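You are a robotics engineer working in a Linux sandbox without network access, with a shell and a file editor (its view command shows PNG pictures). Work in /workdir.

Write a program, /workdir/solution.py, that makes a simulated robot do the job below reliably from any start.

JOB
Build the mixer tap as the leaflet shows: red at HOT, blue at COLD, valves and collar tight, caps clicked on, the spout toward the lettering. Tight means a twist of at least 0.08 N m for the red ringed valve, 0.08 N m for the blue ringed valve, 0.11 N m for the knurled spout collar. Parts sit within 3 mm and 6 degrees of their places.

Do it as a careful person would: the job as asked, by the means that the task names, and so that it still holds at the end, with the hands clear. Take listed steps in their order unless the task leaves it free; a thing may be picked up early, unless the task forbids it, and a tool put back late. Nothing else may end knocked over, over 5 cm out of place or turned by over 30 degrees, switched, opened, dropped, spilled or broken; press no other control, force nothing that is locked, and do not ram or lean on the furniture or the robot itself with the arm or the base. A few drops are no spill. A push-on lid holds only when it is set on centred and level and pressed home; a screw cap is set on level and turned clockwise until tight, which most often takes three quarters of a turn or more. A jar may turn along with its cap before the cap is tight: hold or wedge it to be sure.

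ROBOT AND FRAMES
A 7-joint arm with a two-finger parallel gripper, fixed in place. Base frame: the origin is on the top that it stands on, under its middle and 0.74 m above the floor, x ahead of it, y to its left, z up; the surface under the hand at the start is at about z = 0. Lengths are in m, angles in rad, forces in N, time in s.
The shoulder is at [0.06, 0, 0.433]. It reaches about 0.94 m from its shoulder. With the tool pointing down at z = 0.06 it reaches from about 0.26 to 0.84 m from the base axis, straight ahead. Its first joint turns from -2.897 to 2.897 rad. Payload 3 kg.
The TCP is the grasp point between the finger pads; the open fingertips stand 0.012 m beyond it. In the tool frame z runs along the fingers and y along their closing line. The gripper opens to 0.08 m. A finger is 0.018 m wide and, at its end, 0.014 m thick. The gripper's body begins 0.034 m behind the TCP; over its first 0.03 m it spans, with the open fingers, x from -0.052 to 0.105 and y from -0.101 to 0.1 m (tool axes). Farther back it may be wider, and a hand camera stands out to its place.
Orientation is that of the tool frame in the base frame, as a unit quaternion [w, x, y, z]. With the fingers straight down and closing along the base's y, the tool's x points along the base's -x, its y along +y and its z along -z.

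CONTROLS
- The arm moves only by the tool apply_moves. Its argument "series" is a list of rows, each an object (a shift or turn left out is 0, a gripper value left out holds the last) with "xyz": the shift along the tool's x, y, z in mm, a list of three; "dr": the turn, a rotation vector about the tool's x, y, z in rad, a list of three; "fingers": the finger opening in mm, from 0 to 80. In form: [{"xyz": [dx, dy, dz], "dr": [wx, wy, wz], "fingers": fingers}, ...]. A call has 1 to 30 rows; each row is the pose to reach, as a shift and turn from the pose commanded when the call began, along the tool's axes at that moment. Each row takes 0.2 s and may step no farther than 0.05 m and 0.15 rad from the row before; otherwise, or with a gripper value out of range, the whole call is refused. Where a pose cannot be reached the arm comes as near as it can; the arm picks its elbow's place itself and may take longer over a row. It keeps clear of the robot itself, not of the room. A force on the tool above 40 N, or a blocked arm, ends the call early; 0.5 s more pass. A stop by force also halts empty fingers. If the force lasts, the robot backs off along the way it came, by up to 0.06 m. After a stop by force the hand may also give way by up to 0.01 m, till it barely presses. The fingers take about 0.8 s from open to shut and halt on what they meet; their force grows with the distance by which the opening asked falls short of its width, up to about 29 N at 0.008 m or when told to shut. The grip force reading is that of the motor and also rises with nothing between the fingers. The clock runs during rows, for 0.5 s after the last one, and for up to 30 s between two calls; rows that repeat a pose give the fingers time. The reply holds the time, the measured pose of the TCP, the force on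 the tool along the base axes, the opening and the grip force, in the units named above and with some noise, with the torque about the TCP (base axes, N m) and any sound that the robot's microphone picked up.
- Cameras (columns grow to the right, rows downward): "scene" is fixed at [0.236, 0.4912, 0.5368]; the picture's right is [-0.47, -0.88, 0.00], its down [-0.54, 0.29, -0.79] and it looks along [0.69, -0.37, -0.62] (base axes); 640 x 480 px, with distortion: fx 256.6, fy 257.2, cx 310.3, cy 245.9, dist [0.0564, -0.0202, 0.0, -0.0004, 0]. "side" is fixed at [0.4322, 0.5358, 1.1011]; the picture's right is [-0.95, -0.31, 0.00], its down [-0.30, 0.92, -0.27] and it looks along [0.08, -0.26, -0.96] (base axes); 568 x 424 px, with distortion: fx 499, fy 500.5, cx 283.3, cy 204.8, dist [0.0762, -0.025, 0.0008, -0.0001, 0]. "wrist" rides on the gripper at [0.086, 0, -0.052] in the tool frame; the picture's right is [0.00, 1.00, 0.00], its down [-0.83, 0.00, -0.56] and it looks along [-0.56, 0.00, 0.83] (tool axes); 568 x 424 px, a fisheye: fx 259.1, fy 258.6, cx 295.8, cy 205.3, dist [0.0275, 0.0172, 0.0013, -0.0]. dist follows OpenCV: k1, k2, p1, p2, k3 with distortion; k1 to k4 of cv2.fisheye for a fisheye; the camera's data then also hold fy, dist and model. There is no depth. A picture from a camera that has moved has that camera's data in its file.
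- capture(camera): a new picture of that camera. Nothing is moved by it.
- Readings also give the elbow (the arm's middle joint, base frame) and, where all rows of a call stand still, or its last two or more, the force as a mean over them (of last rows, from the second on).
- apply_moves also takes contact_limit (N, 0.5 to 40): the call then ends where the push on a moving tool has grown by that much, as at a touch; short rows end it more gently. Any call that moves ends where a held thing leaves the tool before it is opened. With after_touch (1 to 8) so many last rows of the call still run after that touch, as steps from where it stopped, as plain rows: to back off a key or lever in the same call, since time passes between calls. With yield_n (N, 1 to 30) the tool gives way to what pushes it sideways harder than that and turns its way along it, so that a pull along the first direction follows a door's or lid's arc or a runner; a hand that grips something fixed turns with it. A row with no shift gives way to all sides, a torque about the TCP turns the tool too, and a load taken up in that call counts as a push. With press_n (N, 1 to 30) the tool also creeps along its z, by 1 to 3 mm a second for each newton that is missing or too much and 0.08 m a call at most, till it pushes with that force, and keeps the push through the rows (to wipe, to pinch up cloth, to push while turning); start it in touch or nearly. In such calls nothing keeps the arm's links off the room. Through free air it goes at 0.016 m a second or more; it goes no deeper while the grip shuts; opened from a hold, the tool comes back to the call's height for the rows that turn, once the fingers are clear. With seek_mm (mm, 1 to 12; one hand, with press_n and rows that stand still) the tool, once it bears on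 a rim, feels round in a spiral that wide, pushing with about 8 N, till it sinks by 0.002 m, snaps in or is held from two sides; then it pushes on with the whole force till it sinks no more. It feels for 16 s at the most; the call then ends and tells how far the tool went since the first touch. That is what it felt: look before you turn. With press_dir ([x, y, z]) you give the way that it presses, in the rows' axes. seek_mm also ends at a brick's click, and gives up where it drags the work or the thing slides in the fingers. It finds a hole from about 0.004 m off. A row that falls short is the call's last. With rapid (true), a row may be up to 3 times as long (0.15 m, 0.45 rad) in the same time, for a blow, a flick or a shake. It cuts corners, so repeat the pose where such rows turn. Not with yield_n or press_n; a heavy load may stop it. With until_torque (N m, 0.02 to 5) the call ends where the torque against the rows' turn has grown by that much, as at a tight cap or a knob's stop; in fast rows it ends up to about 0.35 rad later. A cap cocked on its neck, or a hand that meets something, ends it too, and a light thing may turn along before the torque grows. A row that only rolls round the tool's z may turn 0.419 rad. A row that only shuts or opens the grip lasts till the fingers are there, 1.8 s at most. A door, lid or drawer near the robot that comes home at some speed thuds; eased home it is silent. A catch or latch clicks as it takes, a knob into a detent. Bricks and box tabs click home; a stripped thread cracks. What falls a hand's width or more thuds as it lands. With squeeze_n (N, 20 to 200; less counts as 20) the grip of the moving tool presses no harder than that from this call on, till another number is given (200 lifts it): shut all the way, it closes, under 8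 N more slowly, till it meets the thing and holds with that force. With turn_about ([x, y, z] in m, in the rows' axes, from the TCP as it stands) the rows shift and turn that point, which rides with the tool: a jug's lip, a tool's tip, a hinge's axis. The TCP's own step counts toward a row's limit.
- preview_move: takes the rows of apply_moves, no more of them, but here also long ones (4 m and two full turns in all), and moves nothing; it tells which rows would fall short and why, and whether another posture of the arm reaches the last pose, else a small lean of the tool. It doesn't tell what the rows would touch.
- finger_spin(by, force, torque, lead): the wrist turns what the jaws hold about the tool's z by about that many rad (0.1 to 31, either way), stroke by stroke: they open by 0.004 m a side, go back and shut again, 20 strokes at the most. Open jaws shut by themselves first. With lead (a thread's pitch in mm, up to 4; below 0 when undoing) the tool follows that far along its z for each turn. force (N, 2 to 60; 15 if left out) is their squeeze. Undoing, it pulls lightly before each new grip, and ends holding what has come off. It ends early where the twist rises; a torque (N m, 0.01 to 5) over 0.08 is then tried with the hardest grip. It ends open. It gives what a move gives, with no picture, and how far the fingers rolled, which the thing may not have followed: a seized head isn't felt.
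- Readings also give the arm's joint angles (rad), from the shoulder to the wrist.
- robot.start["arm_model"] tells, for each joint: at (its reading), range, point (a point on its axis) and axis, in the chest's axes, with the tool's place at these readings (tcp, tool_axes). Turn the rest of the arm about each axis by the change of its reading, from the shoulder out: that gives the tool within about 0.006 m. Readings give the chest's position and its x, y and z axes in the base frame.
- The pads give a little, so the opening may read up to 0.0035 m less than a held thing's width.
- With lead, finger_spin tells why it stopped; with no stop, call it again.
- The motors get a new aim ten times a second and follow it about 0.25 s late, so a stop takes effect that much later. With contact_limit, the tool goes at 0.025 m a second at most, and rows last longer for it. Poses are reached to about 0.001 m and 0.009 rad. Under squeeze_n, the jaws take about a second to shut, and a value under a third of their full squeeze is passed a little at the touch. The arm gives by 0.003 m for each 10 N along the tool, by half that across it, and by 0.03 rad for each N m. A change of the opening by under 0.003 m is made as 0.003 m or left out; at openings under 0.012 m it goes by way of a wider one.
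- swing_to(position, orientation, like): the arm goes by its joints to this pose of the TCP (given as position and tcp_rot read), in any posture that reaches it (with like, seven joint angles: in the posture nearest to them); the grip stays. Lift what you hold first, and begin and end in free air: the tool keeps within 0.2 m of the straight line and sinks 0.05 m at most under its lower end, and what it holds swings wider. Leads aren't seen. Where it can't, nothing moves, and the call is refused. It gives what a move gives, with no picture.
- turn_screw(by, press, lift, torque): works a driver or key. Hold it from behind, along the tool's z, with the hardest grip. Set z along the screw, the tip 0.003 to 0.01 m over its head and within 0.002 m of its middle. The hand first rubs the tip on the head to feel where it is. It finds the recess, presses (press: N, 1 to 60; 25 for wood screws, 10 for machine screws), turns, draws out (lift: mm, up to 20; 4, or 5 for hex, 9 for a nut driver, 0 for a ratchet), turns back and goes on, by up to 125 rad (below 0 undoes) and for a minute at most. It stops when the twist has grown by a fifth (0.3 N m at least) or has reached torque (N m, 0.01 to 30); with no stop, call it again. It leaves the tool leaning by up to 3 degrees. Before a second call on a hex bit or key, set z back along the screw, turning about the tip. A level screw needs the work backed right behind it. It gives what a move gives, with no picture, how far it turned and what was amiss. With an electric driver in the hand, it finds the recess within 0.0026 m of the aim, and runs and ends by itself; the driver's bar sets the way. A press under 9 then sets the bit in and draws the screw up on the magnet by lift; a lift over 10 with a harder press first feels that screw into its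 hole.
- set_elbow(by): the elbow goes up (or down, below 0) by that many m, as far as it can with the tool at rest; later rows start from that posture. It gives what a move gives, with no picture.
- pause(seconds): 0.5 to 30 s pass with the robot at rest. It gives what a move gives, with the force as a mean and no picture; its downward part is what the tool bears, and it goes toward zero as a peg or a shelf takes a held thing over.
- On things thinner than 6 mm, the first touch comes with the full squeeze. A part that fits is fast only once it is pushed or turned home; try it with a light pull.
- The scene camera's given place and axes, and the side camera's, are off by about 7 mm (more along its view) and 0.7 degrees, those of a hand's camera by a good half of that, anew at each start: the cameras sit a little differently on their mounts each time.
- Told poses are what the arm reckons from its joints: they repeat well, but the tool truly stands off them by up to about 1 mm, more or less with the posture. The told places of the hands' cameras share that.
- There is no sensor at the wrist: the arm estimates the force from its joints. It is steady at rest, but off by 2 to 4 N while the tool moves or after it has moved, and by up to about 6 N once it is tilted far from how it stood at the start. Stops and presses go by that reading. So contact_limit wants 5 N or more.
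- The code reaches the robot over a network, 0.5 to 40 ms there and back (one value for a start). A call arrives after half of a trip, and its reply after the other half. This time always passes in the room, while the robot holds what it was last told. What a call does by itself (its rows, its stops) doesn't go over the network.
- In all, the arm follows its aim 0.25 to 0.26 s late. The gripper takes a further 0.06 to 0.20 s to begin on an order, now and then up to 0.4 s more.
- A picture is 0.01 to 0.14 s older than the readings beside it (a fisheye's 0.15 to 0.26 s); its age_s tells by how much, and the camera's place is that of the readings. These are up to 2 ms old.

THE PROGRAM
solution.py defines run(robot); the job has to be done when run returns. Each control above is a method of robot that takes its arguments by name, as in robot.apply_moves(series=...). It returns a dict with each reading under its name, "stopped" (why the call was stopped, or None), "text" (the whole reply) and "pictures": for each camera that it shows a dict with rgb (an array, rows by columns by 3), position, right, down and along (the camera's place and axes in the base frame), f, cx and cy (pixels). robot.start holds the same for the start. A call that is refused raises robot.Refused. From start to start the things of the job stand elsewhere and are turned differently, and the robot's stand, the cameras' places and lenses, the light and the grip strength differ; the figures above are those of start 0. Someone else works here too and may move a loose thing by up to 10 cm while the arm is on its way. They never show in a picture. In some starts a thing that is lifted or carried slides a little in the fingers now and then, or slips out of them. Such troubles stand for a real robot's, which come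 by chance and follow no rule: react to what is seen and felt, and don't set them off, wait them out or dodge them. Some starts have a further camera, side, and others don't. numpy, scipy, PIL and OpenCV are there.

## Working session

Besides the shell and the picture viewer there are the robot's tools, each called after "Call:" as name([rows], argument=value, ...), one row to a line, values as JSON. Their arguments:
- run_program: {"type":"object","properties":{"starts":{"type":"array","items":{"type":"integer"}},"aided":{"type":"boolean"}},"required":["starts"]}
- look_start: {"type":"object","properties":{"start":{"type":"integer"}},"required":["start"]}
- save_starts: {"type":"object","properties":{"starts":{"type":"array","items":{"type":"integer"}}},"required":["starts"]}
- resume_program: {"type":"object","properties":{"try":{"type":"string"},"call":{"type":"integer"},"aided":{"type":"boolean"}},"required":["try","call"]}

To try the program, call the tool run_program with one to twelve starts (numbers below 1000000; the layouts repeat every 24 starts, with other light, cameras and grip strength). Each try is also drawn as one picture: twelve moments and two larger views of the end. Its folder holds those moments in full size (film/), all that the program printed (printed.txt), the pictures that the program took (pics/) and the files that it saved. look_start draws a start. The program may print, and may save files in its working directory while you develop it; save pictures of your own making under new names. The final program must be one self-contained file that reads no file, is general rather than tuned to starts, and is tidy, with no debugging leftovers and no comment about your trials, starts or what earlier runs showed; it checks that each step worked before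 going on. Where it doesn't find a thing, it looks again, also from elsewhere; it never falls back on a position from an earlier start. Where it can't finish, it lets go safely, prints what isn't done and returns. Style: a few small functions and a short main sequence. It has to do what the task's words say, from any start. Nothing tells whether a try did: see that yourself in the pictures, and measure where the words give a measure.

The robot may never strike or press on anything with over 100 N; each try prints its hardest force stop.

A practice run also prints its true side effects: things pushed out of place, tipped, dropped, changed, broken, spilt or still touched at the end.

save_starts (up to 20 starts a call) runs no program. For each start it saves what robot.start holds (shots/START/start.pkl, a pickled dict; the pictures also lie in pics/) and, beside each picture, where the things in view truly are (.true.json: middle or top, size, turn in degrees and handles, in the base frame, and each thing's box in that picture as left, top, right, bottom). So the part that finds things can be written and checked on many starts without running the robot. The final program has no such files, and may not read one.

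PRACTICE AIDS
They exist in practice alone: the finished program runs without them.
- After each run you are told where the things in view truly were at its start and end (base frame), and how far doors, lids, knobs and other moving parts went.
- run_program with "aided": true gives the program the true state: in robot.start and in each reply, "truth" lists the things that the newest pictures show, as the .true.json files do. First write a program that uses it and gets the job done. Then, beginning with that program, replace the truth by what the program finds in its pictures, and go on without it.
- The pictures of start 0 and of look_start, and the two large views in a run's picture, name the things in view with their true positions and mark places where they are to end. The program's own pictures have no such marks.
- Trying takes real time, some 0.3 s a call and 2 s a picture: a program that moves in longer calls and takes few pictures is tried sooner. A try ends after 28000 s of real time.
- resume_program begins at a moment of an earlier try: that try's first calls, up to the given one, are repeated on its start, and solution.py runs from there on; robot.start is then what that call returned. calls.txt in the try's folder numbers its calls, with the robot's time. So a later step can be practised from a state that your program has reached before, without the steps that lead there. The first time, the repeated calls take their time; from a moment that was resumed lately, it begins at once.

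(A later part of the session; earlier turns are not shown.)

```bash
cd /workdir; cat src/e_eyes.py
```

```text
class Eyes:
    """Keeps what is known of the room up to date, through the hand's camera."""

    AROUND = [(-270, 120), (-270, -130), (0, -190), (270, -130), (270, 120), (0, 190)]

    def __init__(self, arm, world):
        self.arm, self.world = arm, world
        self.mount, self.green = np.eye(4), table_hue(arm.robot.start["pictures"]["wrist"]["rgb"])

    def look(self):
        """A picture from where the hand is, once it is at rest."""
        self.arm.wait()
        data = self.arm.robot.capture(camera="wrist")["pictures"]["wrist"]
        if self.green is None:
            self.green = table_hue(data["rgb"])
        return Picture(data, self.mount, 0 if self.green is None else self.green, self.arm.width)

    def look_at(self, point, range_, **wishes):
        """A list with a picture of a point, or an empty one if the camera can't be brought there."""
        try:
            self.arm.travel(self.world.solid(), best_view(self.arm, self.world, point, range_, **wishes), opening=80)
        except Trouble:
            return []
        return [self.look()]

    def look_over(self, places, height, range_, attempt=0):
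        """Pictures of some places in the tap's frame, from another side with each attempt."""
        points = apply(self.world.tap, np.array([(x, y, height) for x, y in places]))
        return sum((self.look_at(point, range_, heading=2.0 * attempt or None) for point in points), [])

    def tour(self, attempt=0):
        """Pictures of the table all round the tap, farther out with each attempt."""
        spread = 1 + 0.2 * attempt
        return self.look_over([(x * spread, min(y * spread, 190)) for x, y in self.AROUND], 0, 270, attempt)

    def find_tap(self):
        """Find the tap roughly, turning the camera every way till it shows."""
        arm, world = self.arm, self.world
        above = pose(arm.tool[:3, 3] * [0.9, 0.9, 0] + 380 * UP)
        for heading in np.pi * np.array([1, 0.5, 0, 1.5, 1.25, 0.75, 0.25, 1.75]):
            world.tap = spot_tap(self.look())
            if world.tap is not None:
                return
            arm.travel(world.solid(), above @ spin(heading) @ leaning(-20), opening=80)
        raise Trouble("the tap is nowhere to be seen")

    def measure_tap(self):
        """Measure the tap's pose and the camera's true seat on the hand; the pictures taken for that."""
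        world, pictures = self.world, []
        inward = azimuth(world.tap[:, 3]) + np.pi
        for attempt in range(3):
            world.things = [Thing(SPOUT, world.tap @ pose(SPOUT_HOLE))]
            for x, heading in ((0, -1.6), (-50, -0.2), (50, 1.5), (0, 3.0)):
                point = apply(world.tap, np.array([[x, 20, 40]]))[0]
                pictures += self.look_at(point, 190, heading=inward + heading + 0.5 * attempt)
            with contextlib.suppress(Trouble):
                world.tap, self.mount = calibrate(pictures, world.tap)
                world.things[0].pose = world.tap @ pose(SPOUT_HOLE)
                for picture in pictures:
                    picture.pose = picture.told @ self.mount
                return pictures
        raise Trouble("the tap does not show clearly")

    def find_all(self):
        """Find the tap, the leaflet and the loose parts."""
        self.find_tap()
        pictures = self.measure_tap()
        for attempt in range(2):
            pictures += self.tour(attempt)
            self.world.leaflet = spot_leaflet(pictures, self.world.tap)
            if self.world.leaflet is not None:
                break
        self.update(pictures)

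    def correct(self, thing, pictures):
        """Correct a loose thing by those of some pictures that show its place well, or forget it if it is gone."""
        solid, tops = self.world.solid(thing), thing.points[thing.points[:, 2] > thing.middle[2]]
        views = [picture for picture in pictures if picture.shows(tops, solid).mean() > 0.6
                 and norm(picture.eye - thing.middle) < min(1.4 * picture.eye[2], 400)]
        if views:
            close = min(norm(picture.eye - thing.middle) for picture in views) < 230
            seen = recognise(views, thing, self.world.upset, solid) if close else polish(views, thing, solid)
            print("DBG now", thing.kind.name, thing.rank, "is", seen.kind.name, seen.rank, round(seen.score, 2)) if (seen.kind, seen.rank) != (thing.kind, thing.rank) else 0
            thing.kind, thing.pose, thing.score = seen.kind, seen.pose, seen.score
            if seen.score < LIKELY:
                print("DBG gone", thing.kind.name, np.round(thing.middle), round(seen.score, 2))
                self.world.things.remove(thing)

    def update(self, pictures):
        """Correct the loose things that some pictures show, and add new ones."""
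        world = self.world
        for thing in [thing for thing in world.things if not thing.fitted and thing.kind is not SPOUT]:
            self.correct(thing, pictures)
        for thing in sort_out(pictures, world):
            known = sum(other.kind is thing.kind for other in world.things)
            if thing.score > SURE or known < (2 if thing.kind in PAIRS else 1):
                print("DBG new", thing.kind.name, np.round(thing.middle), round(thing.score, 2))
                world.things.append(thing)

    def search(self, kind, attempt):
        """Look all over for a part of a kind: below the hand, round the tap and on it."""
        world = self.world
        world.upset.add(kind)
        self.update(self.look_at(self.arm.tool[:3, 3] * [1, 1, 0], 270) + self.tour(attempt))
        if not world.loose(kind):
            world.things += search_tops(self.look_over(grid((-100, 100), (-45, 90)), 40, 200, attempt), world, kind)

    def inspect(self, thing):
        """Look at a loose thing from close by, and from a second side if that leaves a doubt."""
        wishes = {"subject": thing, "slant": 0.0 if thing.kind in VALVES else 0.35}
        first = self.look_at(thing.middle, 150, **wishes)
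        self.update(first)
        if thing in self.world.things and (thing.score < SURE + 0.1 or thing.kind in self.world.upset):
            self.update(first + self.look_at(thing.middle, 150, avoid=[view.eye for view in first], **wishes))
        print("DBG found", thing.kind.name, round(thing.score, 2), np.round(thing.middle), thing.rank)

    def refit(self, thing):
        """Correct a thing's pose from where the hand stands; whether it is there, for all that can be seen."""
        picture, solid = self.look(), self.world.solid(thing)
        seen = polish([picture], thing, solid)
        print("DBG refit", thing.kind.name, round(seen.score, 2), np.round(seen.middle - thing.middle, 1))
        if seen.score > LIKELY:
            thing.pose, thing.score = seen.pose, seen.score
        return seen.score > LIKELY or picture.shows(thing.points, solid).mean() < 0.5

    def spout_guesses(self):
        """Where the spout may be: where it was, or else where it seems to have fallen."""
        yield from self.world.loose(SPOUT)
        for attempt in range(3):
            yield from spot_spout(self.look_over([(190, 50), (-20, 50)], 170, 250, attempt), self.world)
            yield from spot_spout(self.tour(attempt), self.world)

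    def find_spout(self):
        """The spout, just seen from above and from aside."""
        world = self.world
        for spout in self.spout_guesses():
            world.forget(SPOUT)
            solid, middle = world.solid(), apply(spout.pose, np.array([[50, 0, 120]]))[0]
            world.things.append(spout)
            above = self.look_at(middle, 220, subject=spout)
            avoid = [middle + 180 * UP + side * spout.pose[:3, 0] for side in (-124, 0, 124)]
            for _ in range(2):
                aside = self.look_at(middle, 220, subject=spout, slant=0.6, avoid=avoid)
                seen = polish(above + aside, spout, solid)
                print("DBG spout", round(seen.score, 2), [round(match([p], SPOUT, seen.pose, solid)[0], 2) for p in above + aside], np.round(seen.middle), np.round(seen.middle - spout.middle, 1))
                if min(seen.score, match(aside, SPOUT, seen.pose, solid)[0] + 0.03) > SURE:
                    spout.pose = seen.pose
                    return spout
                avoid += [view.eye for view in aside]
            world.forget(SPOUT)
        raise Trouble("the spout is nowhere to be seen")

    def spout_in_hand(self, hover):
        """Correct the spout's grasp somewhere near a hover where the bare table is behind its flange."""
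        arm, solid = self.arm, self.world.solid()
        shifts = level_shifts(200, 40)
        tools = pose(shifts) @ hover
        spouts = tools @ inv(arm.grasp)
        eyes, flanges = (tools @ CAMERA)[:, :3, 3], (spouts @ lift(30))[:, :3, 3]
        grounds = flanges + (flanges - eyes) * flanges[:, 2:] / (eyes - flanges)[:, 2:]
        costs = arm.costs(solid, tools, arm.width) + tightness(gap(solid, apply(spouts, SPOUT.points)), 20)
        costs += norm(shifts, axis=1) / 100 + (45 - distance(solid, np.linspace(flanges, grounds, 8), 45).min(0)) / 3
        for _ in range(3):
            index = costs.argmin()
            arm.travel(solid, tools[index])
            if self.in_hand(self.look()):
                break
            costs += 10 * (norm(shifts - shifts[index], axis=1) < 60)

    def in_hand(self, picture):
        """Correct the grasp for how the held part sits in the fingers; whether the picture told that."""
        arm, kind = self.arm, self.arm.held.kind
        if kind is SPOUT and abs(arm.grasp[1, 1]) > 0.7:
            score, grasp = spot_flange(picture, arm.tool, arm.grasp)
        else:
            score, grasp = spot_held(picture, kind, arm.tool, arm.grasp, self.world.solid())
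        print("DBG hand", round(score, 2), np.round((inv(grasp) - inv(arm.grasp))[:3, 3], 1), np.round(np.degrees(turn_of(inv(grasp) @ arm.grasp)), 1))
        clear = score > (LIKELY if shifted(kind, inv(grasp), inv(arm.grasp)) < 3 else SURE)
        if clear:
            arm.grasp = grasp
        return clear

    def aim(self, picture):
        """The shift by which a picture has the tap off its pose; it makes up for the arm's errors in that posture."""
        def lines(view, tap):
            solid = moved(tap @ inv(world.tap), world.solid()) + held
            marks = np.vstack([FIXTURE_LINES] + [apply(place, kind.lines(apply(inv(tap @ place), view.eye[None])[0]))
                                                 for kind, place in parts])
            return marks[view.shows(apply(tap, marks[:, 0]), solid)]

        world, arm = self.world, self.arm
        held = moved(arm.load, arm.held.kind.solid) if arm.held else []
        parts = [(thing.kind, inv(world.tap) @ thing.pose) for thing in world.things if thing.fitted]
        pivot = pose(arm.tool[:3, 3] * [1, 1, 0] + 70 * UP)
        tap = refine([picture], lines, world.tap, pivot, [1.5, 1.5, 1, 0.002, 0.002, 0.003], (4, 2, 1.5))
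        print("DBG aim", np.round((tap @ inv(world.tap) @ pivot - pivot)[:3, 3], 1))
        return pose((tap @ inv(world.tap) @ pivot - pivot)[:3, 3])

    def height_of(self, thing):
        """How far a part stands above the pose that it should have on the tap (infinite if it isn't there)."""
        pictures, solid, heights, scores = [self.look()], self.world.solid(thing), np.arange(-3, 16, 0.5), []
        for picture in pictures:
            scores.append(match([picture], thing.kind, self.aim(picture) @ thing.pose, solid, np.outer(heights, UP),
                                painted=thing.kind in VALVES + CAPS))
            score = np.mean(scores, axis=0)
            height = heights[score.argmax()] if score.max() > LIKELY else np.inf
            print("DBG height", heights[score.argmax()], round(score.max(), 2))
            if height > 1.7 and len(pictures) < 3:
                pictures += self.look_at(thing.middle, 120, subject=thing, slant=0.6,
                                         avoid=[seen.eye for seen in pictures])
        return height
```

```bash
cd /workdir; cat src/f_job.py
```

```text
# ---------------------------------------------------------------- the job

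@dataclass(eq=False)
class Step:
    """A part and where it goes; the heights are those of its foot."""
    kind: Kind
    x: float
    clear: float                  # it passes over all that is there
    entry: float                  # it meets its seat
    rest: float                   # it has slid on as far as it goes by itself
    home: float                   # it is screwed or pressed home
    torque: float = 0.0           # N m, well over the least that counts as tight
    y: float = 0.0
    turn: float = 0.0

    def __str__(self):
        return self.kind.name + {HOT: " at HOT", COLD: " at COLD"}.get(self.x, "")


STAGES = [[Step(RED_VALVE, HOT, 74, 74, 60, 54, 0.16), Step(BLUE_VALVE, COLD, 74, 74, 60, 54, 0.16)],
          [Step(SHROUD, x, 123, 102, 74, 74) for x in (HOT, COLD)],
          [Step(HANDLE, x, 123, 123, 98, 98) for x in (HOT, COLD)],
          [Step(RED_CAP, HOT, 123, 123, 118, 116), Step(BLUE_CAP, COLD, 123, 123, 118, 116)],
          [Step(BUSH, 0, 79, 79, 51, 50)],
          [Step(COLLAR, 0, 90, 90, 74, 68, 0.22)],
          [Step(SPOUT, 0, 95, 95, 65, 65, turn=-np.pi / 2)]]
SPOUT_TO_RACK = Step(SPOUT, SPOUT_HOLE[0], RACK_TOP, RACK_TOP, SPOUT_HOLE[2], SPOUT_HOLE[2], y=SPOUT_HOLE[1])
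PITCH = 2.0                       # of the threads
BACK_OFF = lift(-34)              # takes the fingers off the spout


class Mover:
    """Finds the loose parts, grips them and moves them about."""

    def __init__(self, robot):
        self.arm, self.world = Arm(robot), World()
        self.eyes = Eyes(self.arm, self.world)

    def find(self, step):
        """A loose part for a step, just seen from close by."""
        def liking(thing):
            return thing.score > SURE, step.x * (inv(world.tap) @ thing.pose)[0, 3]

        world = self.world
        for attempt in range(4):
            for _ in range(4):
                thing = max(world.loose(step.kind), key=liking, default=None)
                if thing is None:
                    break
                self.eyes.inspect(thing)
                if thing in world.loose(step.kind):
                    return thing
            self.eyes.search(step.kind, attempt)
        raise Trouble(f"the {step.kind.name} is nowhere to be seen")

    def holding(self, thing, *without):
        """The best reach for a part that is only to be moved, or to be turned toward its handiest rest."""
        solid = self.world.solid(thing, *without)
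        if thing.upright or not thing.rank:
            return best_reach(self.arm, solid, thing, thing.kind.grasps if thing.upright else thing.kind.holds)
        return best_reach(self.arm, solid, thing, thing.kind.holds,
                          then=lambda grasp: landing(thing.kind, grasp)[0] / 2.5 - 8 * (thing.rank - 1))

    def approach(self, thing, reach):
        """Go to a reach's hover and look; the shift by which the thing lies off its planned place."""
        planned, allowed = replace(thing), 14 if thing.kind is SPOUT else 4
        self.arm.travel(self.world.solid(), reach.hover, reach.opening)
        if not self.eyes.refit(thing) or shifted(thing.kind, planned.pose, thing.pose) > allowed:
            raise Trouble(f"the {thing.kind.name} is not where it was")
        return pose(thing.middle - planned.middle) if thing.kind.symmetry > 1 else thing.pose @ inv(planned.pose)

    def close_on(self, tool, width):
        """Bring the fingers to a tool pose and shut them; whether they then hold something of a width."""
        arm = self.arm
        if not arm.line(tool, touch=9) or arm.is_at(tool, 2.5):
            arm.settle(tool, within=0.7)
        if arm.pressing or not arm.is_at(tool, 2.5):
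            return False
        arm.fingers(0)
        return -6 < arm.width - width < 2.5

    def grip(self, thing, reach):
        """Shut the fingers on a thing; the hover that they came from."""
        arm, shift = self.arm, self.approach(thing, reach)
        arm.settle(shift @ reach.hover, within=0.7)
        held = self.close_on(shift @ reach.tool, reach.grasp.width)
        print("DBG grip", thing.kind.name, round(arm.width, 1), reach.grasp.width, "cost", round(reach.cost, 1), "tilt", round(np.degrees(np.arccos(min(1, -arm.tool[2, 2])))), np.round(arm.joints, 1))
        if not held:
            arm.fingers(reach.opening)
            arm.line(shift @ reach.hover)
            raise Trouble(f"the fingers did not get round the {thing.kind.name}")
        arm.grasp = inv(thing.pose) @ arm.tool
        if abs(arm.grasp[2, 1]) < 0.5:      # shutting across the part, the fingers centre it between them
            centre = [*reach.grasp.tool[:2, 3] * (thing.kind is SPOUT), arm.grasp[2, 3], 1]
            arm.grasp = arm.grasp @ pose((0, inv(arm.grasp)[1] @ centre, 0))
        arm.held, arm.held_width = thing, arm.width
        self.world.things.remove(thing)
        return shift @ reach.hover

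    def take(self, thing, reach):
        """Grip a thing and lift it."""
        hover = self.grip(thing, reach)
        self.arm.rise(5)
        self.arm.line(lift(5) @ hover)
        if thing.kind is not SPOUT:
            self.eyes.in_hand(self.eyes.look())

    def let_go(self, opening, away):
        """Open the fingers and move the hand away; the thing that it held."""
        arm, thing = self.arm, self.arm.held
        thing.pose, arm.held = arm.load, None
        self.world.things.append(thing)
        arm.fingers(opening)
        arm.line(away)
        return thing

    def set_aside(self, then=lambda thing: 0.0):
        """Lay the held thing on a free spot; what it will cost to grip it there is told by then(thing)."""
        arm, kind = self.arm, self.arm.held.kind
        reach, laid = best_spot(arm, self.world, then)
        arm.travel(self.world.solid(), reach.hover)
        self.eyes.in_hand(self.eyes.look())
        hand = apply(arm.tool, np.vstack([finger_points(arm.width), PALM_POINTS])) - 2 * UP
        arm.lower(np.vstack([apply(arm.load, kind.points), hand])[:, 2].min())
        print("DBG laid", kind.name, np.round(laid.middle), round(np.degrees(np.arccos(np.clip(arm.load[2, 2], -1, 1)))), round(apply(arm.load, kind.points)[:, 2].min(), 1))
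        self.let_go(reach.opening, reach.hover).pose = laid.pose

    def slide(self, thing, reach, move):
        """Drag a thing along the table under the shut fingertips."""
        arm, shift = self.arm, self.approach(thing, reach)
        tool = shift @ reach.tool
        arm.settle(lift(6) @ tool, within=0.7)
        arm.line(lift(-9) @ tool, stride=2, touch=5)
        if abs(arm.tool[2, 3] - tool[2, 3]) < 4:
            arm.rise(-2.5)
            arm.line(shift @ move @ inv(shift) @ arm.tool, stride=1.5, touch=16)
            thing.pose = move @ thing.pose
        print("DBG slid", np.round(arm.tool[:3, 3] - tool[:3, 3], 1), np.round((move @ tool - tool)[:3, 3], 1))
        arm.rise(40)


class Fetcher(Mover):
    """Gets each part into the hand in such a way that it can be fitted."""

    def seat(self, step, height):
        return self.world.tap @ pose((step.x, step.y, height), step.turn * UP)

    def placing(self, step, grasp, *without):
        """The best reach that sets a part on its seat with a grasp. The spout may go in askew, to be swivelled."""
        def hemmed_in(reach):
            return step.kind is SPOUT and self.arm.costs(solid, reach.tool[None] @ BACK_OFF, reach.opening)[0] == np.inf

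        solid = self.world.solid(*without)
        for turn in sorted(np.arange(-3, 3.1, 0.5), key=abs) if step.kind is SPOUT else (0,):
            part = Thing(step.kind, self.seat(step, step.rest) @ spin(turn))
            reach = best_reach(self.arm, solid, part, [grasp], step.clear + 22 - step.rest, straight=True)
            if reach.grasp and not hemmed_in(reach):
                return replace(reach, cost=reach.cost + 6 * abs(turn))
        return Reach()

    def picking(self, step, thing, *without):
        """The best reach for a part with a grasp that it can be fitted with."""
        solid = self.world.solid(thing, *without)
        return best_reach(self.arm, solid, thing, thing.kind.grasps, straight=thing.kind is SPOUT,
                          then=lambda grasp: self.placing(step, Grasp(grasp.tool, grasp.width), thing, *without).cost)

    def effort(self, step, thing, *without):
        """What the first grip on a part will cost."""
        direct = thing.upright or thing.kind is SPOUT
        return (self.picking(step, thing, *without) if direct else self.holding(thing, *without)).cost

    def move_neighbour(self, step, thing, cost):
        """Set a neighbour aside, if that halves the cost of gripping a thing or is the last hope; whether it did."""
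        others = [other for other in self.world.things if not (other is thing or other.fitted or other.kind is SPOUT)]
        for other in sorted(others, key=lambda other: norm(other.middle - thing.middle))[:2]:
            last_hope = cost > 20 and norm(other.middle - thing.middle) < 120
            if last_hope or self.effort(step, thing, other) < cost / 2 + 0.5:
                self.eyes.update(self.eyes.look_at(other.middle, 150, subject=other))
                hold = self.holding(other)
                if other in self.world.things and hold.cost < cost / 2 + 1:
                    self.take(other, hold)
                    self.set_aside()
                    return True
        return False

    def make_room(self, step, thing, cost):
        """Move a neighbour away or slide the thing out, if that beats the cost of gripping it now; whether it did."""
        if self.move_neighbour(step, thing, cost):
            return True
        if thing.kind in VALVES and abs(thing.pose[2, 2]) > 0.1:
            return False
        slide_cost, reach, move = best_slide(self.arm, self.world.solid(thing), thing,
                                             then=lambda slid: self.effort(step, slid, thing))
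        print("DBG slide plan", round(slide_cost, 1))
        if slide_cost + 1 < cost:
            self.slide(thing, reach, move)
        return slide_cost + 1 < cost

    def fetch(self, step, patience):
        """Get the step's part into the hand, ready to be fitted, by moves that cost no more than the patience."""
        for _ in range(6):
            thing = self.find(step)
            pick, hold = self.picking(step, thing), Reach() if thing.upright else self.holding(thing)
            print("DBG plan", round(pick.cost, 1), round(hold.cost, 1))
            if pick.cost < min(hold.cost + 6, 9):
                return self.take(thing, pick)
            if hold.cost > 6 and self.make_room(step, thing, min(pick.cost, hold.cost, patience)):
                continue
            if pick.cost < min(hold.cost + 6, patience):
                return self.take(thing, pick)
            if hold.cost > patience:
                break
            self.take(thing, hold)
            self.set_aside(lambda laid: (self.holding(laid) if laid.rank else self.picking(step, laid)).cost)
        raise Trouble(f"there is no room to grip the {step.kind.name}")


class Fitter(Fetcher):
    """Fits the parts to the tap."""

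    def __init__(self, robot):
        super().__init__(robot)
        self.seated = {}          # the part that each step has put on

    def line_up(self, step):
        """Bring the held part over its seat: the reach, and the seat as seen there (None if the part has shifted)."""
        arm, eyes = self.arm, self.eyes
        reach = self.placing(step, Grasp(arm.grasp, arm.width + 1.5))
        if not reach.grasp:
            raise Trouble(f"the {step.kind.name} cannot be fitted the way it is held")
        if step.kind is SPOUT:
            eyes.spout_in_hand(reach.hover)
        arm.travel(self.world.solid(), reach.hover @ inv(reach.grasp.tool) @ arm.grasp)
        picture = eyes.look()
        if step.kind is not SPOUT:
            eyes.in_hand(picture)
        if shifted(step.kind, inv(reach.grasp.tool), inv(arm.grasp)) > (15 if step.kind is SPOUT else 4):
            return reach, None
        return reach, eyes.aim(picture) @ reach.tool @ inv(reach.grasp.tool)

    def lower_onto(self, step, seat, attempt):
        """Lower the held part onto a seat, feeling round for it in later attempts; whether it went all the way."""
        arm, is_spout = self.arm, step.kind is SPOUT
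        if is_spout:
            seat = pose(2.6 * max(attempt - 1, 0) ** 0.5 * spin(2.4 * attempt)[:3, 0]) @ seat
        for height in sorted({step.clear, step.entry}, reverse=True):
            arm.settle(lift(height + 4 - step.rest) @ seat @ arm.grasp, inv(arm.grasp)[:3, 3])
        arm.lower(arm.load[2, 3] - seat[2, 3] + (4 if is_spout else 1.5), stride=3)
        print("DBG foot", np.round(inv(seat)[:3] @ arm.load[:, 3], 1), "tilt", round(np.degrees(np.arccos(min(1, -arm.tool[2, 2])))), np.round(arm.joints, 1))
        if not is_spout:
            if attempt and arm.load[2, 3] > seat[2, 3] + 2.5:
                arm.push(9, seek_mm=3)
                print("DBG seek", np.round(inv(seat)[:3] @ arm.load[:, 3], 1))
            self.eyes.in_hand(self.eyes.look())
        return -4.5 < arm.load[2, 3] - seat[2, 3] < (14 if is_spout else 2.5)

    def insert(self, step):
        """Set the held part on its seat; the reach that it went in by."""
        for attempt in range(12 if step.kind is SPOUT else 5):
            self.arm.heard = ""
            reach, seat = self.line_up(step)
            if seat is not None:
                if self.lower_onto(step, seat, attempt):
                    return reach
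                self.arm.rise(step.clear + 22 - self.arm.load[2, 3])
        raise Trouble(f"the {step.kind.name} does not go on")

    def click(self, step):
        """Press the held cap on, unless it was heard to snap as it was set on."""
        for force in (14, 22, 30):
            if "snap" not in self.arm.heard:
                self.arm.push(force)
        print("DBG heard", self.arm.heard, round(self.arm.load[2, 3], 1))
        if "snap" not in self.arm.heard:
            raise Trouble(f"the {step.kind.name} does not click on")

    def put_on(self, step):
        """Set the held part on its seat and let go of it."""
        reach = self.insert(step)
        if step.kind in CAPS:
            self.click(step)
        thing = self.let_go(reach.opening, lift(20 * (step.kind in VALVES)) @ reach.hover)
        thing.pose, thing.fitted = reach.tool @ inv(reach.grasp.tool), True
        return thing

    def screw(self, step, tool, width):
        """Turn what stands between the open fingers at a tool pose down its thread; whether it got tight."""
        arm, sunk = self.arm, 0.0
        for _ in range(6):
            arm.settle(lift(-sunk) @ tool)
            if not arm.is_at(lift(-sunk) @ tool, 3):
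                break
            reply = arm.do("finger_spin", by=11, force=15, torque=step.torque, lead=PITCH)
            print("DBG spin", reply.get("fingers rolled"), reply.get("strokes"), reply["stopped"], np.round(arm.tool[2, 3] - tool[2, 3] + step.rest, 1), np.round(arm.joints, 1))
            if arm.width < width + 3:
                arm.fingers(width + 14)
            if stopped_by(reply, "torque asked"):
                return True
            sunk = min(sunk + PITCH * reply.get("fingers rolled", 0) / (2 * np.pi), step.rest - step.home)
            arm.ease_wrist()
            arm.line(lift(-sunk) @ tool)
            arm.raise_elbow()
        return False

    def tighten(self, step, thing):
        """Screw a part that stands on its thread down tight, from where the hand has most room for its strokes."""
        arm, solid = self.arm, self.world.solid(thing)
        height, width = (29, 42) if step.kind is COLLAR else (36.5, 24)
        tools = lift(height) @ self.seat(step, step.rest) @ spins(24) @ leaning(0)
        costs = sum(np.minimum(arm.costs(solid, lift(step.home - step.rest) @ tools @ spin(roll), width + 14), 30)
                    for roll in (-1.4, -0.7, 0, 0.7, 1.4))
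        tool = tools[np.argmin(costs + 4 * abs(arm.postures(tools)[0][:, 6] - arm.mid_roll))]
        arm.travel(self.world.solid(), lift(40) @ tool, opening=width + 14)
        tool = self.eyes.aim(self.eyes.look()) @ tool
        arm.line(tool, touch=9)
        tight = self.screw(step, tool, width)
        arm.rise(46)
        if not tight:
            raise Trouble(f"the {step.kind.name} does not get tight")

    def stand_spout(self, step):
        """Set the held spout in its hole and draw the hand back."""
        reach = self.insert(step)
        self.let_go(reach.opening, self.arm.tool @ BACK_OFF).pose = reach.tool @ inv(reach.grasp.tool) @ SPOUT_SAG

    def swivel(self, spout, seat, angle):
        """Turn the seated spout by an angle."""
        arm, solid = self.arm, self.world.solid(spout)
        arc = seat @ spin(np.linspace(0, angle, 12)) @ inv(seat)
        reach = best_reach(arm, solid, spout, SPOUT.holds, straight=True,
                           then=lambda grasp: arm.costs(solid, arc @ spout.pose @ grasp.tool, 36).max())
        if not reach.grasp:
            raise Trouble("there is no room to swivel the spout")
        self.grip(spout, reach)
        arm.follow(arc @ arm.tool)
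        self.let_go(reach.opening, lift(40) @ arm.tool)

    def fit_spout(self, step):
        """Set the spout in the tap, and swivel it till it is seen to point at the lettering."""
        seat = self.seat(step, step.home)
        for _ in range(14):
            spout = self.eyes.find_spout()
            place = inv(seat) @ spout.pose
            print("DBG swivel", round(-np.degrees(azimuth(place[:, 0])), 1), np.round(place[:3, 3], 1), np.round(np.degrees(turn_of(place)), 1))
            if not spout.upright or norm(place[:2, 3]) > 12 or place[2, 3] > 3:
                reach = self.picking(step, spout)
                if reach.grasp:
                    self.take(spout, reach)
                    self.stand_spout(step)
                elif spout.upright or not self.make_room(step, spout, np.inf):
                    raise Trouble("the spout lies where it cannot be gripped")
            elif abs(azimuth(place[:, 0])) > 0.03:
                self.swivel(spout, seat, np.clip(-azimuth(place[:, 0]), -0.8, 0.8))
            else:
                return
        raise Trouble("the spout does not point at the lettering")

    def fit(self, step, patience):
        """Do a step, or what is left of it, and see that the part is home."""
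        print("DBG ==", step, self.arm.wait()["clock"])
        if step.kind is SPOUT:
            return self.fit_spout(step)
        if step not in self.seated:
            self.fetch(step, patience)
            self.seated[step] = self.put_on(step)
        thing = self.seated[step]
        if step.torque:
            self.tighten(step, thing)
        thing.pose = lift(step.home - thing.pose[2, 3]) @ thing.pose
        proud = self.eyes.height_of(thing)
        if proud > 2.2:
            thing.pose, thing.fitted = lift(min(proud, 15)) @ thing.pose, False
            del self.seated[step]
            raise Trouble(f"the {step} is not home")

    def recover(self):
        """Get the hand empty and clear."""
        arm = self.arm
        if arm.held:
            arm.rise(55)
            if arm.held.kind is SPOUT:
                self.stand_spout(SPOUT_TO_RACK)
            else:
                self.set_aside()
        arm.fingers(arm.width + 14)
        arm.rise(30)

    def give_up(self):
        """Leave the hand empty and clear; what can't be set aside is set down where it is."""
        with contextlib.suppress(*SETBACKS):
            self.recover()
        with contextlib.suppress(*SETBACKS):
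            if self.arm.held:
                self.arm.lower(self.arm.tool[2, 3], stride=5)
                self.let_go(self.arm.width + 14, lift(60) @ self.arm.tool)

    def build(self, todo):
        """Do the steps of one stage, the one whose part is easiest to get at first, and strike each off when done."""
        def awkwardness(step):
            return min((self.holding(thing).cost for thing in self.world.loose(step.kind)), default=np.inf)

        todo.sort(key=awkwardness)
        failures = 0
        while todo:
            try:
                if failures:
                    self.recover()
                self.fit(todo[0], patience=12 if failures < 2 else 40)
                self.arm.balked.clear()
                todo.pop(0)
                failures = 0
            except SETBACKS as trouble:
                print("DBG fault", __import__("traceback").format_exc()) if not isinstance(trouble, Trouble) else 0
                failures += 1
                if failures == 8:
                    raise
                print("Trying again:", trouble)
                self.world.upset.add(todo[0].kind)
                if failures % 3 == 0 and todo[0].kind is not SPOUT:
                    self.world.forget(todo[0].kind)
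                todo.reverse()


def run(robot):
    fitter, stages = Fitter(robot), [list(stage) for stage in STAGES]
    try:
        fitter.eyes.find_all()
        for stage in stages:
            fitter.build(stage)
        print("The tap is built.")
    except Exception as trouble:
        print("DBG fault", __import__("traceback").format_exc()) if not isinstance(trouble, Trouble) else 0
        print(f"Stopped: {trouble}. Not done:", ", ".join(str(step) for stage in stages for step in stage))
        fitter.give_up()
```

```bash
cd /workdir; cat src/a_geo.py src/b_model.py
```

```text
"""Builds the mixer tap in the leaflet's order: valves, shrouds, handles, caps, bush, collar, spout.

The tap and its parts are found by matching models of them to the pictures of the hand's camera. Grasps and ways
are chosen against a model of the hand, the arm and all that was seen. Each step is checked, and tried again if
it went wrong. Lengths are in mm and angles in rad; poses are 4x4 matrices.
"""
import contextlib
import functools
import itertools
from dataclasses import dataclass, field, replace

import cv2
import numpy as np
from numpy.linalg import inv, norm
from scipy.spatial.transform import Rotation


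class Trouble(Exception):
    """A step did not go as it should; it may be tried again."""


class Slipped(Trouble):
    """The held thing is gone from the fingers."""


SETBACKS = Trouble, ValueError, IndexError, cv2.error       # the last three come of pictures that show too little


def cheapest(options, **default):
    """Of some tuples, the one that begins with the least cost."""
    return min(options, key=lambda option: option[0], **default)


def likeliest(options, **default):
    """Of some tuples, the one that begins with the best score."""
    return max(options, key=lambda option: option[0], **default)


# ---------------------------------------------------------------- poses and solids

UP = np.array([0.0, 0.0, 1.0])


def pose(shift=(0, 0, 0), turn=(0, 0, 0)):
    """Poses from shifts and rotation vectors, one or many."""
    shift, turn = np.broadcast_arrays(np.array(shift, float), np.array(turn, float))
    frame = np.tile(np.eye(4), shift.shape[:-1] + (1, 1))
    frame[..., :3, :3] = Rotation.from_rotvec(np.array(turn).reshape(-1, 3)).as_matrix().reshape(shift.shape + (3,))
    frame[..., :3, 3] = shift
    return frame


def spin(angle):
    return pose(turn=np.multiply.outer(angle, UP))


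def lift(height):
    return pose(np.multiply.outer(height, UP))


def spins(count):
    """So many even turns about z."""
    return spin(np.arange(count) * 2 * np.pi / count)


def azimuth(vector):
    return np.arctan2(vector[1], vector[0])


def turn_of(frame):
    return Rotation.from_matrix(frame[..., :3, :3]).as_rotvec()


def apply(frame, points):
    """Points as one pose or many carry them."""
    return points @ np.swapaxes(frame[..., :3, :3], -1, -2) + frame[..., None, :3, 3]


def pointing(origin, z, x=(0.02, 0.01, 1)):
    """The pose at origin with its z along z and its x as near to x as can be."""
    z = np.array(z) / norm(z)
    y = np.cross(z, x) / norm(np.cross(z, x))
    return np.vstack([np.column_stack([np.cross(y, z), y, z, origin]), [0, 0, 0, 1]])


def grid(*axes):
    return np.array(list(itertools.product(*axes)), float)


def level_shifts(reach, step):
    shifts = grid(*[np.arange(-reach, reach + 0.01, step)] * 2, [0])
    return shifts[norm(shifts, axis=1) <= reach + 0.01]


def box(x0, x1, y0, y1, z0, z1):
    """A solid is a list of pieces: (pose of the middle, half sizes, round about z)."""
    low, high = np.array([x0, y0, z0], float), np.array([x1, y1, z1], float)
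    return [(pose((low + high) / 2), abs(high - low) / 2, False)]


def rod(start, end, radius):
    start, end = np.array(start, float), np.array(end, float)
    return [(pointing((start + end) / 2, end - start), np.array([radius, radius, norm(end - start) / 2]), True)]


def drum(radius, z0, z1, x=0, y=0):
    """An upright rod."""
    return rod((x, y, z0), (x, y, z1), radius)


def moved(frame, solid):
    return [(frame @ middle, half, is_round) for middle, half, is_round in solid]


def distance(solid, points, far=40.0):
    """Signed distance of points from a solid, cut off at far."""
    flat = points.reshape(-1, 3).T.astype(np.float32)
    least = np.full(flat.shape[1], far, np.float32)
    for middle, half, is_round in solid:
        reach = abs(middle[:3, :3]) @ half + far
        near = np.flatnonzero(flat[2] < middle[2, 3] + reach[2])
        for axis in (0, 1):
            near = near[abs(flat[axis, near] - np.float32(middle[axis, 3])) < reach[axis]]
        local = middle[:3, :3].T @ (flat[:, near] - middle[:3, 3:])
        out = abs(local) - half[:, None]
        if is_round:
            out = np.array([np.hypot(local[0], local[1]) - half[0], out[2]])
        least[near] = np.minimum(least[near], norm(np.maximum(out, 0), axis=0) + np.minimum(out.max(0), 0))
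    return least.reshape(points.shape[:-1])


def hidden(solid, points, eye):
    """Which points a solid hides from an eye."""
    covered = np.zeros(len(points), bool)
    low, high = np.minimum(points.min(0), eye), np.maximum(points.max(0), eye)
    for middle, half, is_round in solid:
        if (abs(np.clip(middle[:3, 3], low, high) - middle[:3, 3]) > abs(middle[:3, :3]) @ half).any():
            continue
        start = (points - middle[:3, 3]) @ middle[:3, :3]
        step = (eye - points) @ middle[:3, :3] + 1e-9
        size = half - 0.3
        enter, leave = np.sort([(-size - start) / step, (size - start) / step], axis=0)
        if is_round:
            run = (step[:, :2] ** 2).sum(1)
            mid = -(start * step)[:, :2].sum(1) / run
            chord = np.sqrt(np.maximum(mid ** 2 - ((start[:, :2] ** 2).sum(1) - size[0] ** 2) / run, 0))
            enter[:, 0], leave[:, 0] = mid - chord, mid + chord
        covered |= np.maximum(enter.max(1), 0) < np.minimum(leave.min(1), 1)
    return covered


def skin(solid, spacing):
    """Points spread over a solid's surface."""
    points = []
    for middle, half, is_round in solid:
        cube = grid(*[np.linspace(-1, 1, int(np.ceil(2 * size / spacing)) + 1) for size in half])
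        cube = cube[abs(cube).max(1) > 0.999]
        if is_round:
            cube[:, :2] *= (abs(cube[:, :2]).max(1) / (norm(cube[:, :2], axis=1) + 1e-9))[:, None]
        points.append(apply(middle, cube * half))
    return np.vstack(points)


def circle(radius, height, x=0, y=0):
    """Lines are drawn as marks: a point and a second one just beside it along the line."""
    angle = np.linspace(0, 2 * np.pi, int(10 + 2 * radius), endpoint=False)[:, None] + [0, 0.01]
    return np.stack([x + radius * np.cos(angle), y + radius * np.sin(angle), height + 0 * angle], axis=-1)


def stroke(start, end, spacing=2.5):
    count = int(norm(np.subtract(end, start)) / spacing) + 1
    share = (np.arange(count)[:, None] + [0.5, 0.55]) / count
    return np.array(start) + share[..., None] * np.subtract(end, start)


def rectangle(x0, x1, y0, y1, height):
    corners = [(x0, y0, height), (x1, y0, height), (x1, y1, height), (x0, y1, height)]
    return np.vstack([stroke(corners[k - 1], corners[k], 6) for k in range(4)])


def flanks(r0, z0, r1, z1, eye):
    """The two lines in which an eye sees the sides of a cone about z end."""
    grazing = (r0 + (r1 - r0) * (eye[2] - z0) / (z1 - z0)) / (np.hypot(*eye[:2]) + 1e-9)
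    if abs(grazing) >= 1:
        return np.empty((0, 2, 3))
    sides = spin(azimuth(eye) + np.array([-1, 1]) * np.arccos(grazing))
    return np.vstack([stroke(*ends) for ends in apply(sides, np.array([(r0, 0, z0), (r1, 0, z1)]))])


# ---------------------------------------------------------------- what the things are like

# The hand, in the tool frame. A finger is given from the face of its pad.
FINGER = box(-9, 9, 0, 14, -8, 12) + box(-10, 10, 2, 21, -18, -8) + box(-10.5, 10.5, 4, 26, -34, -18)
PALM = (box(-21, 21, -101, 101, -46, -34) + box(-32, 32, -102, 102, -105, -46) + box(-52, -30, -16, 16, -84, -44)
        + box(-36, 36, -94, -45, -150, -105) + box(-8, 8, 45, 100, -122, -105))
CAMERA_CASE = box(69, 106, -17, 17, -86, -47) + box(30, 70, -12, 12, -105, -70)
CAMERA = pointing((86, 0, -52), (-0.5618, 0, 0.8272), (0, 1, 0))

# The robot's own pole, foot, plate and column, in the base frame.
POLE = drum(40, 100, 900, x=-170, y=180)
STAND = POLE + drum(120, 0, 72) + box(-201, 151, -131, 221, 72, 101) + drum(90, 100, 520, x=60)

# The tap's frame: origin on the table under the middle port, x from HOT to COLD, y away from the lettering.
PLATE_TOP, RACK_TOP, PORT_TOP, NECK_TOP = 28.0, 36.0, 74.0, 78.6
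HOT, COLD = -90.0, 90.0
DOTS = np.array([(-114, -48, PLATE_TOP), (66, -48, PLATE_TOP)])
RACK_HOLES = np.array([(-40, 135, 16), (30, 135, 16)])
SPOUT_HOLE, SPOUT_SEAT = (160, 135, 6), (0, 0, 65)
FIXTURE = (box(-160, 160, -70, 70, 0, PLATE_TOP) + box(-115, 115, -23, 23, PLATE_TOP, 50)
           + drum(20, 50, PORT_TOP, HOT) + drum(20, 50, PORT_TOP, COLD) + drum(16, 50, NECK_TOP)
           + box(-70, 190, 110, 160, 0, RACK_TOP) + box(-182, 182, -11, 11, 0, 4) + box(-92, 212, 124, 146, 0, 4))
FIXTURE_LINES = np.vstack([rectangle(-160, 160, -70, 70, PLATE_TOP), rectangle(-70, 190, 110, 160, RACK_TOP),
                           circle(12.8, NECK_TOP), circle(16, NECK_TOP)]
                          + [circle(11, z, x, y) for x, y, z in DOTS]
                          + [circle(9.5, RACK_TOP, x, y) for x, y, _ in RACK_HOLES]
                          + [circle(radius, PORT_TOP, x) for radius in (10.6, 20) for x in (HOT, COLD)])
WALL = box(-900, 900, 440, 600, 0, 1200)

# The leaflet's frame: origin under the middle of its front edge, y backward.
LEAFLET_LEAN = pose(turn=(-0.468, 0, 0))
LEAFLET = moved(LEAFLET_LEAN, box(-212, 212, 0, 30, 0, 300)) + box(-212, 212, 100, 195, 0, 190)
BEHIND_RACK = moved(pose((-110, 190, 0)), LEAFLET)

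GREEN, PLAIN, RED, BLUE, BRASS = range(5)


@dataclass(eq=False)
class Grasp:
    """A way to hold a part."""
    tool: np.ndarray              # the tool's pose in the part's frame
    width: float
    cost: float = 0.0


def leaning(degrees):
    """The hand pointing down a part's axis, but leaning by so much toward its camera."""
    return pose(turn=(0, np.radians(degrees), 0)) @ pose(turn=(np.pi, 0, 0))


def from_above(tips, width, cost=0.0, frame=np.eye(4)):
    """Grasps across an upright part, with the fingertips at a height over its foot."""
    leans = np.array([0, -10, 10, -18, 18, -25, 25, -32, 32, -40, -48])
    heights = tips + 12 * np.cos(np.radians(leans)) + 9 * abs(np.sin(np.radians(leans)))
    return [Grasp(frame @ lift(height) @ leaning(lean), width, cost + (lean / 25) ** 2)
            for height, lean in zip(heights, leans)]


def turning_holds(width, *heights):
    """Grasps for a round part that has tumbled; the slanting ones let it be given a quarter turn to another rest."""
    leans = 36, 40, 45, -58, -62, 90, -90, 126, 130, 135, -148, -152, 180
    return [Grasp(lift(height) @ leaning(lean) @ pose((side, 0, -back)), width, abs(side) / 5 + back / 8)
            for height, lean, side, back in grid(heights, leans, (0, -4, 4), (3, 6, 8.5))]


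@dataclass(eq=False)
class Kind:
    """A kind of part, in its own frame: origin in the middle of its foot, z up its axis."""
    name: str
    profile: list                 # out over the foot, up and in over the top: (radius, height, paint up to here)
    grasps: list                  # those with which it can be fitted
    holds: list = field(default_factory=list)     # further ones that only serve to move it
    tubes: list = field(default_factory=list)
    symmetry: int = 24
    chrome: bool = False
    tilts: tuple = (0, 90, 180)   # in degrees, at which it may rest on a level top, the handiest first

    def __post_init__(self):
        self.bands = [(*a[:2], *b) for a, b in zip(self.profile, self.profile[1:])]
        self.solid = sum((drum(min(r0, r1), z0, z1) for r0, z0, r1, z1, _ in self.bands if z1 > z0 + 1), self.tubes)
        self.points = skin(self.solid, 7)
        self.height = self.points[:, 2].max()
        slopes = np.array([np.arctan2(z1 - z0, r1 - r0) for r0, z0, r1, z1, _ in self.bands])
        creases = np.concatenate([[True], abs(np.diff(slopes)) > 0.5, [True]])
        self.rings = np.vstack([circle(r, z) for (r, z, _), crease in zip(self.profile, creases) if crease and r > 0])
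        patches = [(circle((r0 + r1) / 2, (z0 + z1) / 2)[::2, 0], slope, paint)
                   for (r0, z0, r1, z1, paint), slope in zip(self.bands, slopes) if paint is not None]
        self.dabs = np.vstack([points for points, _, _ in patches])     # points whose paint is known
        self.normals = np.vstack([points * [1, 1, 0] / np.hypot(*points[0, :2]) * np.sin(slope) - UP * np.cos(slope)
                                  for points, slope, _ in patches])
        self.paints = np.concatenate([[paint] * len(points) for points, _, paint in patches])

    def resting(self, tilt):
        """The part's pose on a level top at a tilt, with its middle over the origin and its x upward."""
        place = pose(turn=(0, -np.radians(tilt), 0)) @ lift(-self.height / 2)
        return lift(-apply(place, self.points)[:, 2].min()) @ place

    def lines(self, eye):
        """The marks of the edges that the part may show to an eye."""
        marks = [self.rings] + [flanks(r0, z0, r1, z1, eye) for r0, z0, r1, z1, _ in self.bands if z1 > z0 + 0.4]
        for middle, (radius, _, half), _ in self.tubes:
            marks.append(apply(middle, flanks(radius, -half, radius, half, apply(inv(middle), eye[None])[0])))
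        return np.vstack(marks)


def valve_holds():
    """Grasps for a valve that lies in a narrow place: end to end, from the side, nose to shoulder, or by a pinch."""
    across, along = (np.pi / 2, -np.pi / 2), (0, np.pi)
    ends = [Grasp(pose((up, side, 34.5)) @ leaning(90) @ spin(turn + skew), 69,
                  1 + abs(side) / 4 + up / 10 + 10 * abs(skew))
            for up, side, turn, skew in grid((4.2, 6), (0, -3.5, 3.5, -7, 7), across, (0, -0.15, 0.15))]
    sides = [Grasp(pose((3.5 + abs(lean) / 15, 0, height)) @ leaning(90 + lean) @ spin(turn + skew), width,
                   cost + (lean / 30) ** 2 + 8 * abs(skew))
             for height, width, cost in ((27, 24, 0), (10, 18, 1.5), (3, 18, 3), (50, 8, 2.5), (60, 8, 3))
             for lean, turn, skew in grid((0, -20, 20, -38, 38), along, (0, -0.2, 0.2))]
    shoulders = [Grasp(pose((16.8, side, 19.1)) @ leaning(90) @ spin(turn), 38.2, 3.5 + abs(side) / 4)
                 for side, turn in grid((0, -3.5, 3.5), across)]
    places = np.vstack([grid([6], [18], (15, 30)), grid((48, 54, 60, 65), [8], (-15, -30, -45))])
    pinches = [Grasp(lift(height) @ leaning(90 + lean) @ spin(turn) @ lift(depth - 12), width, 6.5 - depth / 2)
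               for height, width, lean in places for turn, depth in grid(along, (2.8, 5))]
    return ends + sides + shoulders + pinches


def valve_kind(name, paint):
    profile = [(7.2, 0, None), (8.7, 2, None), (8.7, 6, paint), (9, 6, None), (9, 20, BRASS), (11.3, 20, None),
               (11.3, 33.5, BRASS), (8.3, 33.5, BRASS), (8.3, 38.2, paint), (4, 38.2, paint), (4, 54, BRASS),
               (3.7, 68.8, BRASS), (0, 68.8, None)]
    slanting = [Grasp(pose((5.8 * np.sign(lean), 0, 31)) @ leaning(lean), 24, (lean / 60) ** 2)
                for lean in (42, 48, 55, 65, 78, 90, -55, -65, -78, -90)]
    return Kind(name, profile, from_above(24, 24) + slanting, valve_holds(), tilts=(90, 0))


def cap_kind(name, paint):
    return Kind(name, [(4.3, 0, None), (10.5, 0, paint), (10.5, 11.5, paint), (6, 13.5, paint), (0, 14, paint)],
                from_above(2.3, 21) + from_above(4.5, 21, 0.5), turning_holds(21, 6, 8))


def handle_kind():
    arm = rod((12.5, 0, 9), (21, 0, 9), 3.3) + rod((21.5, 0, 9), (27.2, 0, 9), 5.2)
    diagonal = spin(np.pi / 4)
    return Kind("handle", [(12.5, 0, None), (12.5, 18, None), (5.7, 18, PLAIN)],
                from_above(2.5, 29, 0, diagonal) + from_above(5, 29, 0.5, diagonal) + from_above(4, 57, 2),
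                tubes=sum((moved(quarter, arm) for quarter in spins(4)), []), symmetry=4, chrome=True, tilts=(0,))


def spout_kind():
    profile = [(8.3, 0, None), (9.8, 2, None), (9.8, 30, BRASS), (13.3, 30, None), (13.3, 35, None),
               (12.2, 41, None), (10.5, 42, None)]
    arch = [from_above(177, 22, frame=pose((38, 0, 0), turn * UP)) for turn in (np.pi, 0)]
    riser = [Grasp(lift(height) @ spin(side + roll) @ pose((5.5, 0, 0)) @ leaning(lean), 22,
                   3 + abs(height - 125) / 8 + 3 * abs(roll))
             for height, side, roll, lean in
             grid((125, 117, 133), (np.pi / 2, -np.pi / 2), (0, -0.3, 0.3), (56, 66, 78, 90))]
    tubes = sum((rod(a, b, 10.5) for a, b in zip(SPOUT_PATH, SPOUT_PATH[1:])), drum(12, 106, 124, 110))
    return Kind("spout", profile, arch[0] + riser, arch[0] + arch[1], tubes, symmetry=1)


SPOUT_PATH = [(0, 0, 42), *[(55 - 55 * np.cos(a), 0, 136 + 55 * np.sin(a)) for a in np.linspace(0, np.pi, 13)],
              (110, 0, 124)]
SPOUT_SAG = lift(20) @ pose(turn=(0, 0.07, 0)) @ lift(-20)      # it leans by its weight, within the play of its seat

RED_VALVE, BLUE_VALVE = VALVES = valve_kind("red valve", RED), valve_kind("blue valve", BLUE)
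RED_CAP, BLUE_CAP = CAPS = cap_kind("red cap", RED), cap_kind("blue cap", BLUE)
HANDLE, SPOUT = handle_kind(), spout_kind()
SHROUD = Kind("shroud", [(14, 0, None), (20, 0, PLAIN), (20, 20, PLAIN), (18.3, 22.4, None), (15.5, 23.8, None),
                         (4.5, 24, PLAIN)], from_above(4.5, 40), turning_holds(40, 9, 13), chrome=True)
BUSH = Kind("bush", [(10.3, 0, None), (12.2, 0, PLAIN), (12.2, 40, PLAIN), (10.3, 40, PLAIN)],
            from_above(31.5, 25), turning_holds(25, 22, 30), tilts=(0, 90))
COLLAR = Kind("collar", [(17.5, 0, None), (21, 0, PLAIN), (21, 23, PLAIN), (17, 27, PLAIN), (11.5, 27, PLAIN)],
              from_above(10, 42), turning_holds(42, 10, 15), chrome=True)
PAINTED = {RED: (RED_VALVE, RED_CAP), BLUE: (BLUE_VALVE, BLUE_CAP), PLAIN: (SHROUD, HANDLE, COLLAR, BUSH)}
PAIRS = SHROUD, HANDLE


@dataclass(eq=False)
class Thing:
    """A part in the room."""
    kind: Kind
    pose: np.ndarray
    fitted: bool = False
    score: float = 0.0            # how well it matched the pictures
    marks: int = 100              # how many of its edges' marks they showed

    @property
    def merit(self):
        """What counts among rival readings: one that explains more is better, and chrome never matches as well."""
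        return self.score * (self.marks / 100) ** 0.1 * (1.1 if self.kind.chrome else 1)

    @property
    def lies(self):
        return abs(self.pose[2, 2]) < 0.97

    @property
    def upright(self):
        return self.pose[2, 2] > 0.97

    @property
    def rank(self):
        """Which of its kind's rests it is in."""
        return np.argmin(abs(np.cos(np.radians(self.kind.tilts)) - self.pose[2, 2]))

    @property
    def solid(self):
        return moved(self.pose, self.kind.solid)

    @property
    def points(self):
        return apply(self.pose, self.kind.points)

    @property
    def middle(self):
        return self.points.mean(0)


def shifted(kind, old, new):
    """How far a part has moved, its turn about its axis aside."""
    return norm(apply(old - new, np.outer([0, kind.height], UP)), axis=1).max()


class World:
    """What is known of the room."""

    def __init__(self):
        self.tap = self.leaflet = None
        self.things = []
        self.upset = set()        # the kinds of part that may have tumbled

    def furniture(self):
        """All that is solid but the parts. Till the leaflet is seen, the hand keeps out of the room behind the rack."""
        if self.tap is None:
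            return STAND
        backdrop = moved(self.tap, BEHIND_RACK) if self.leaflet is None else moved(self.leaflet, LEAFLET)
        return STAND + moved(self.tap, FIXTURE + WALL) + backdrop

    def solid(self, *without):
        return sum((thing.solid for thing in self.things if thing not in without), self.furniture())

    def loose(self, kind):
        return [thing for thing in self.things if thing.kind is kind and not thing.fitted]

    def forget(self, kind):
        self.things = [thing for thing in self.things if thing not in self.loose(kind)]
```

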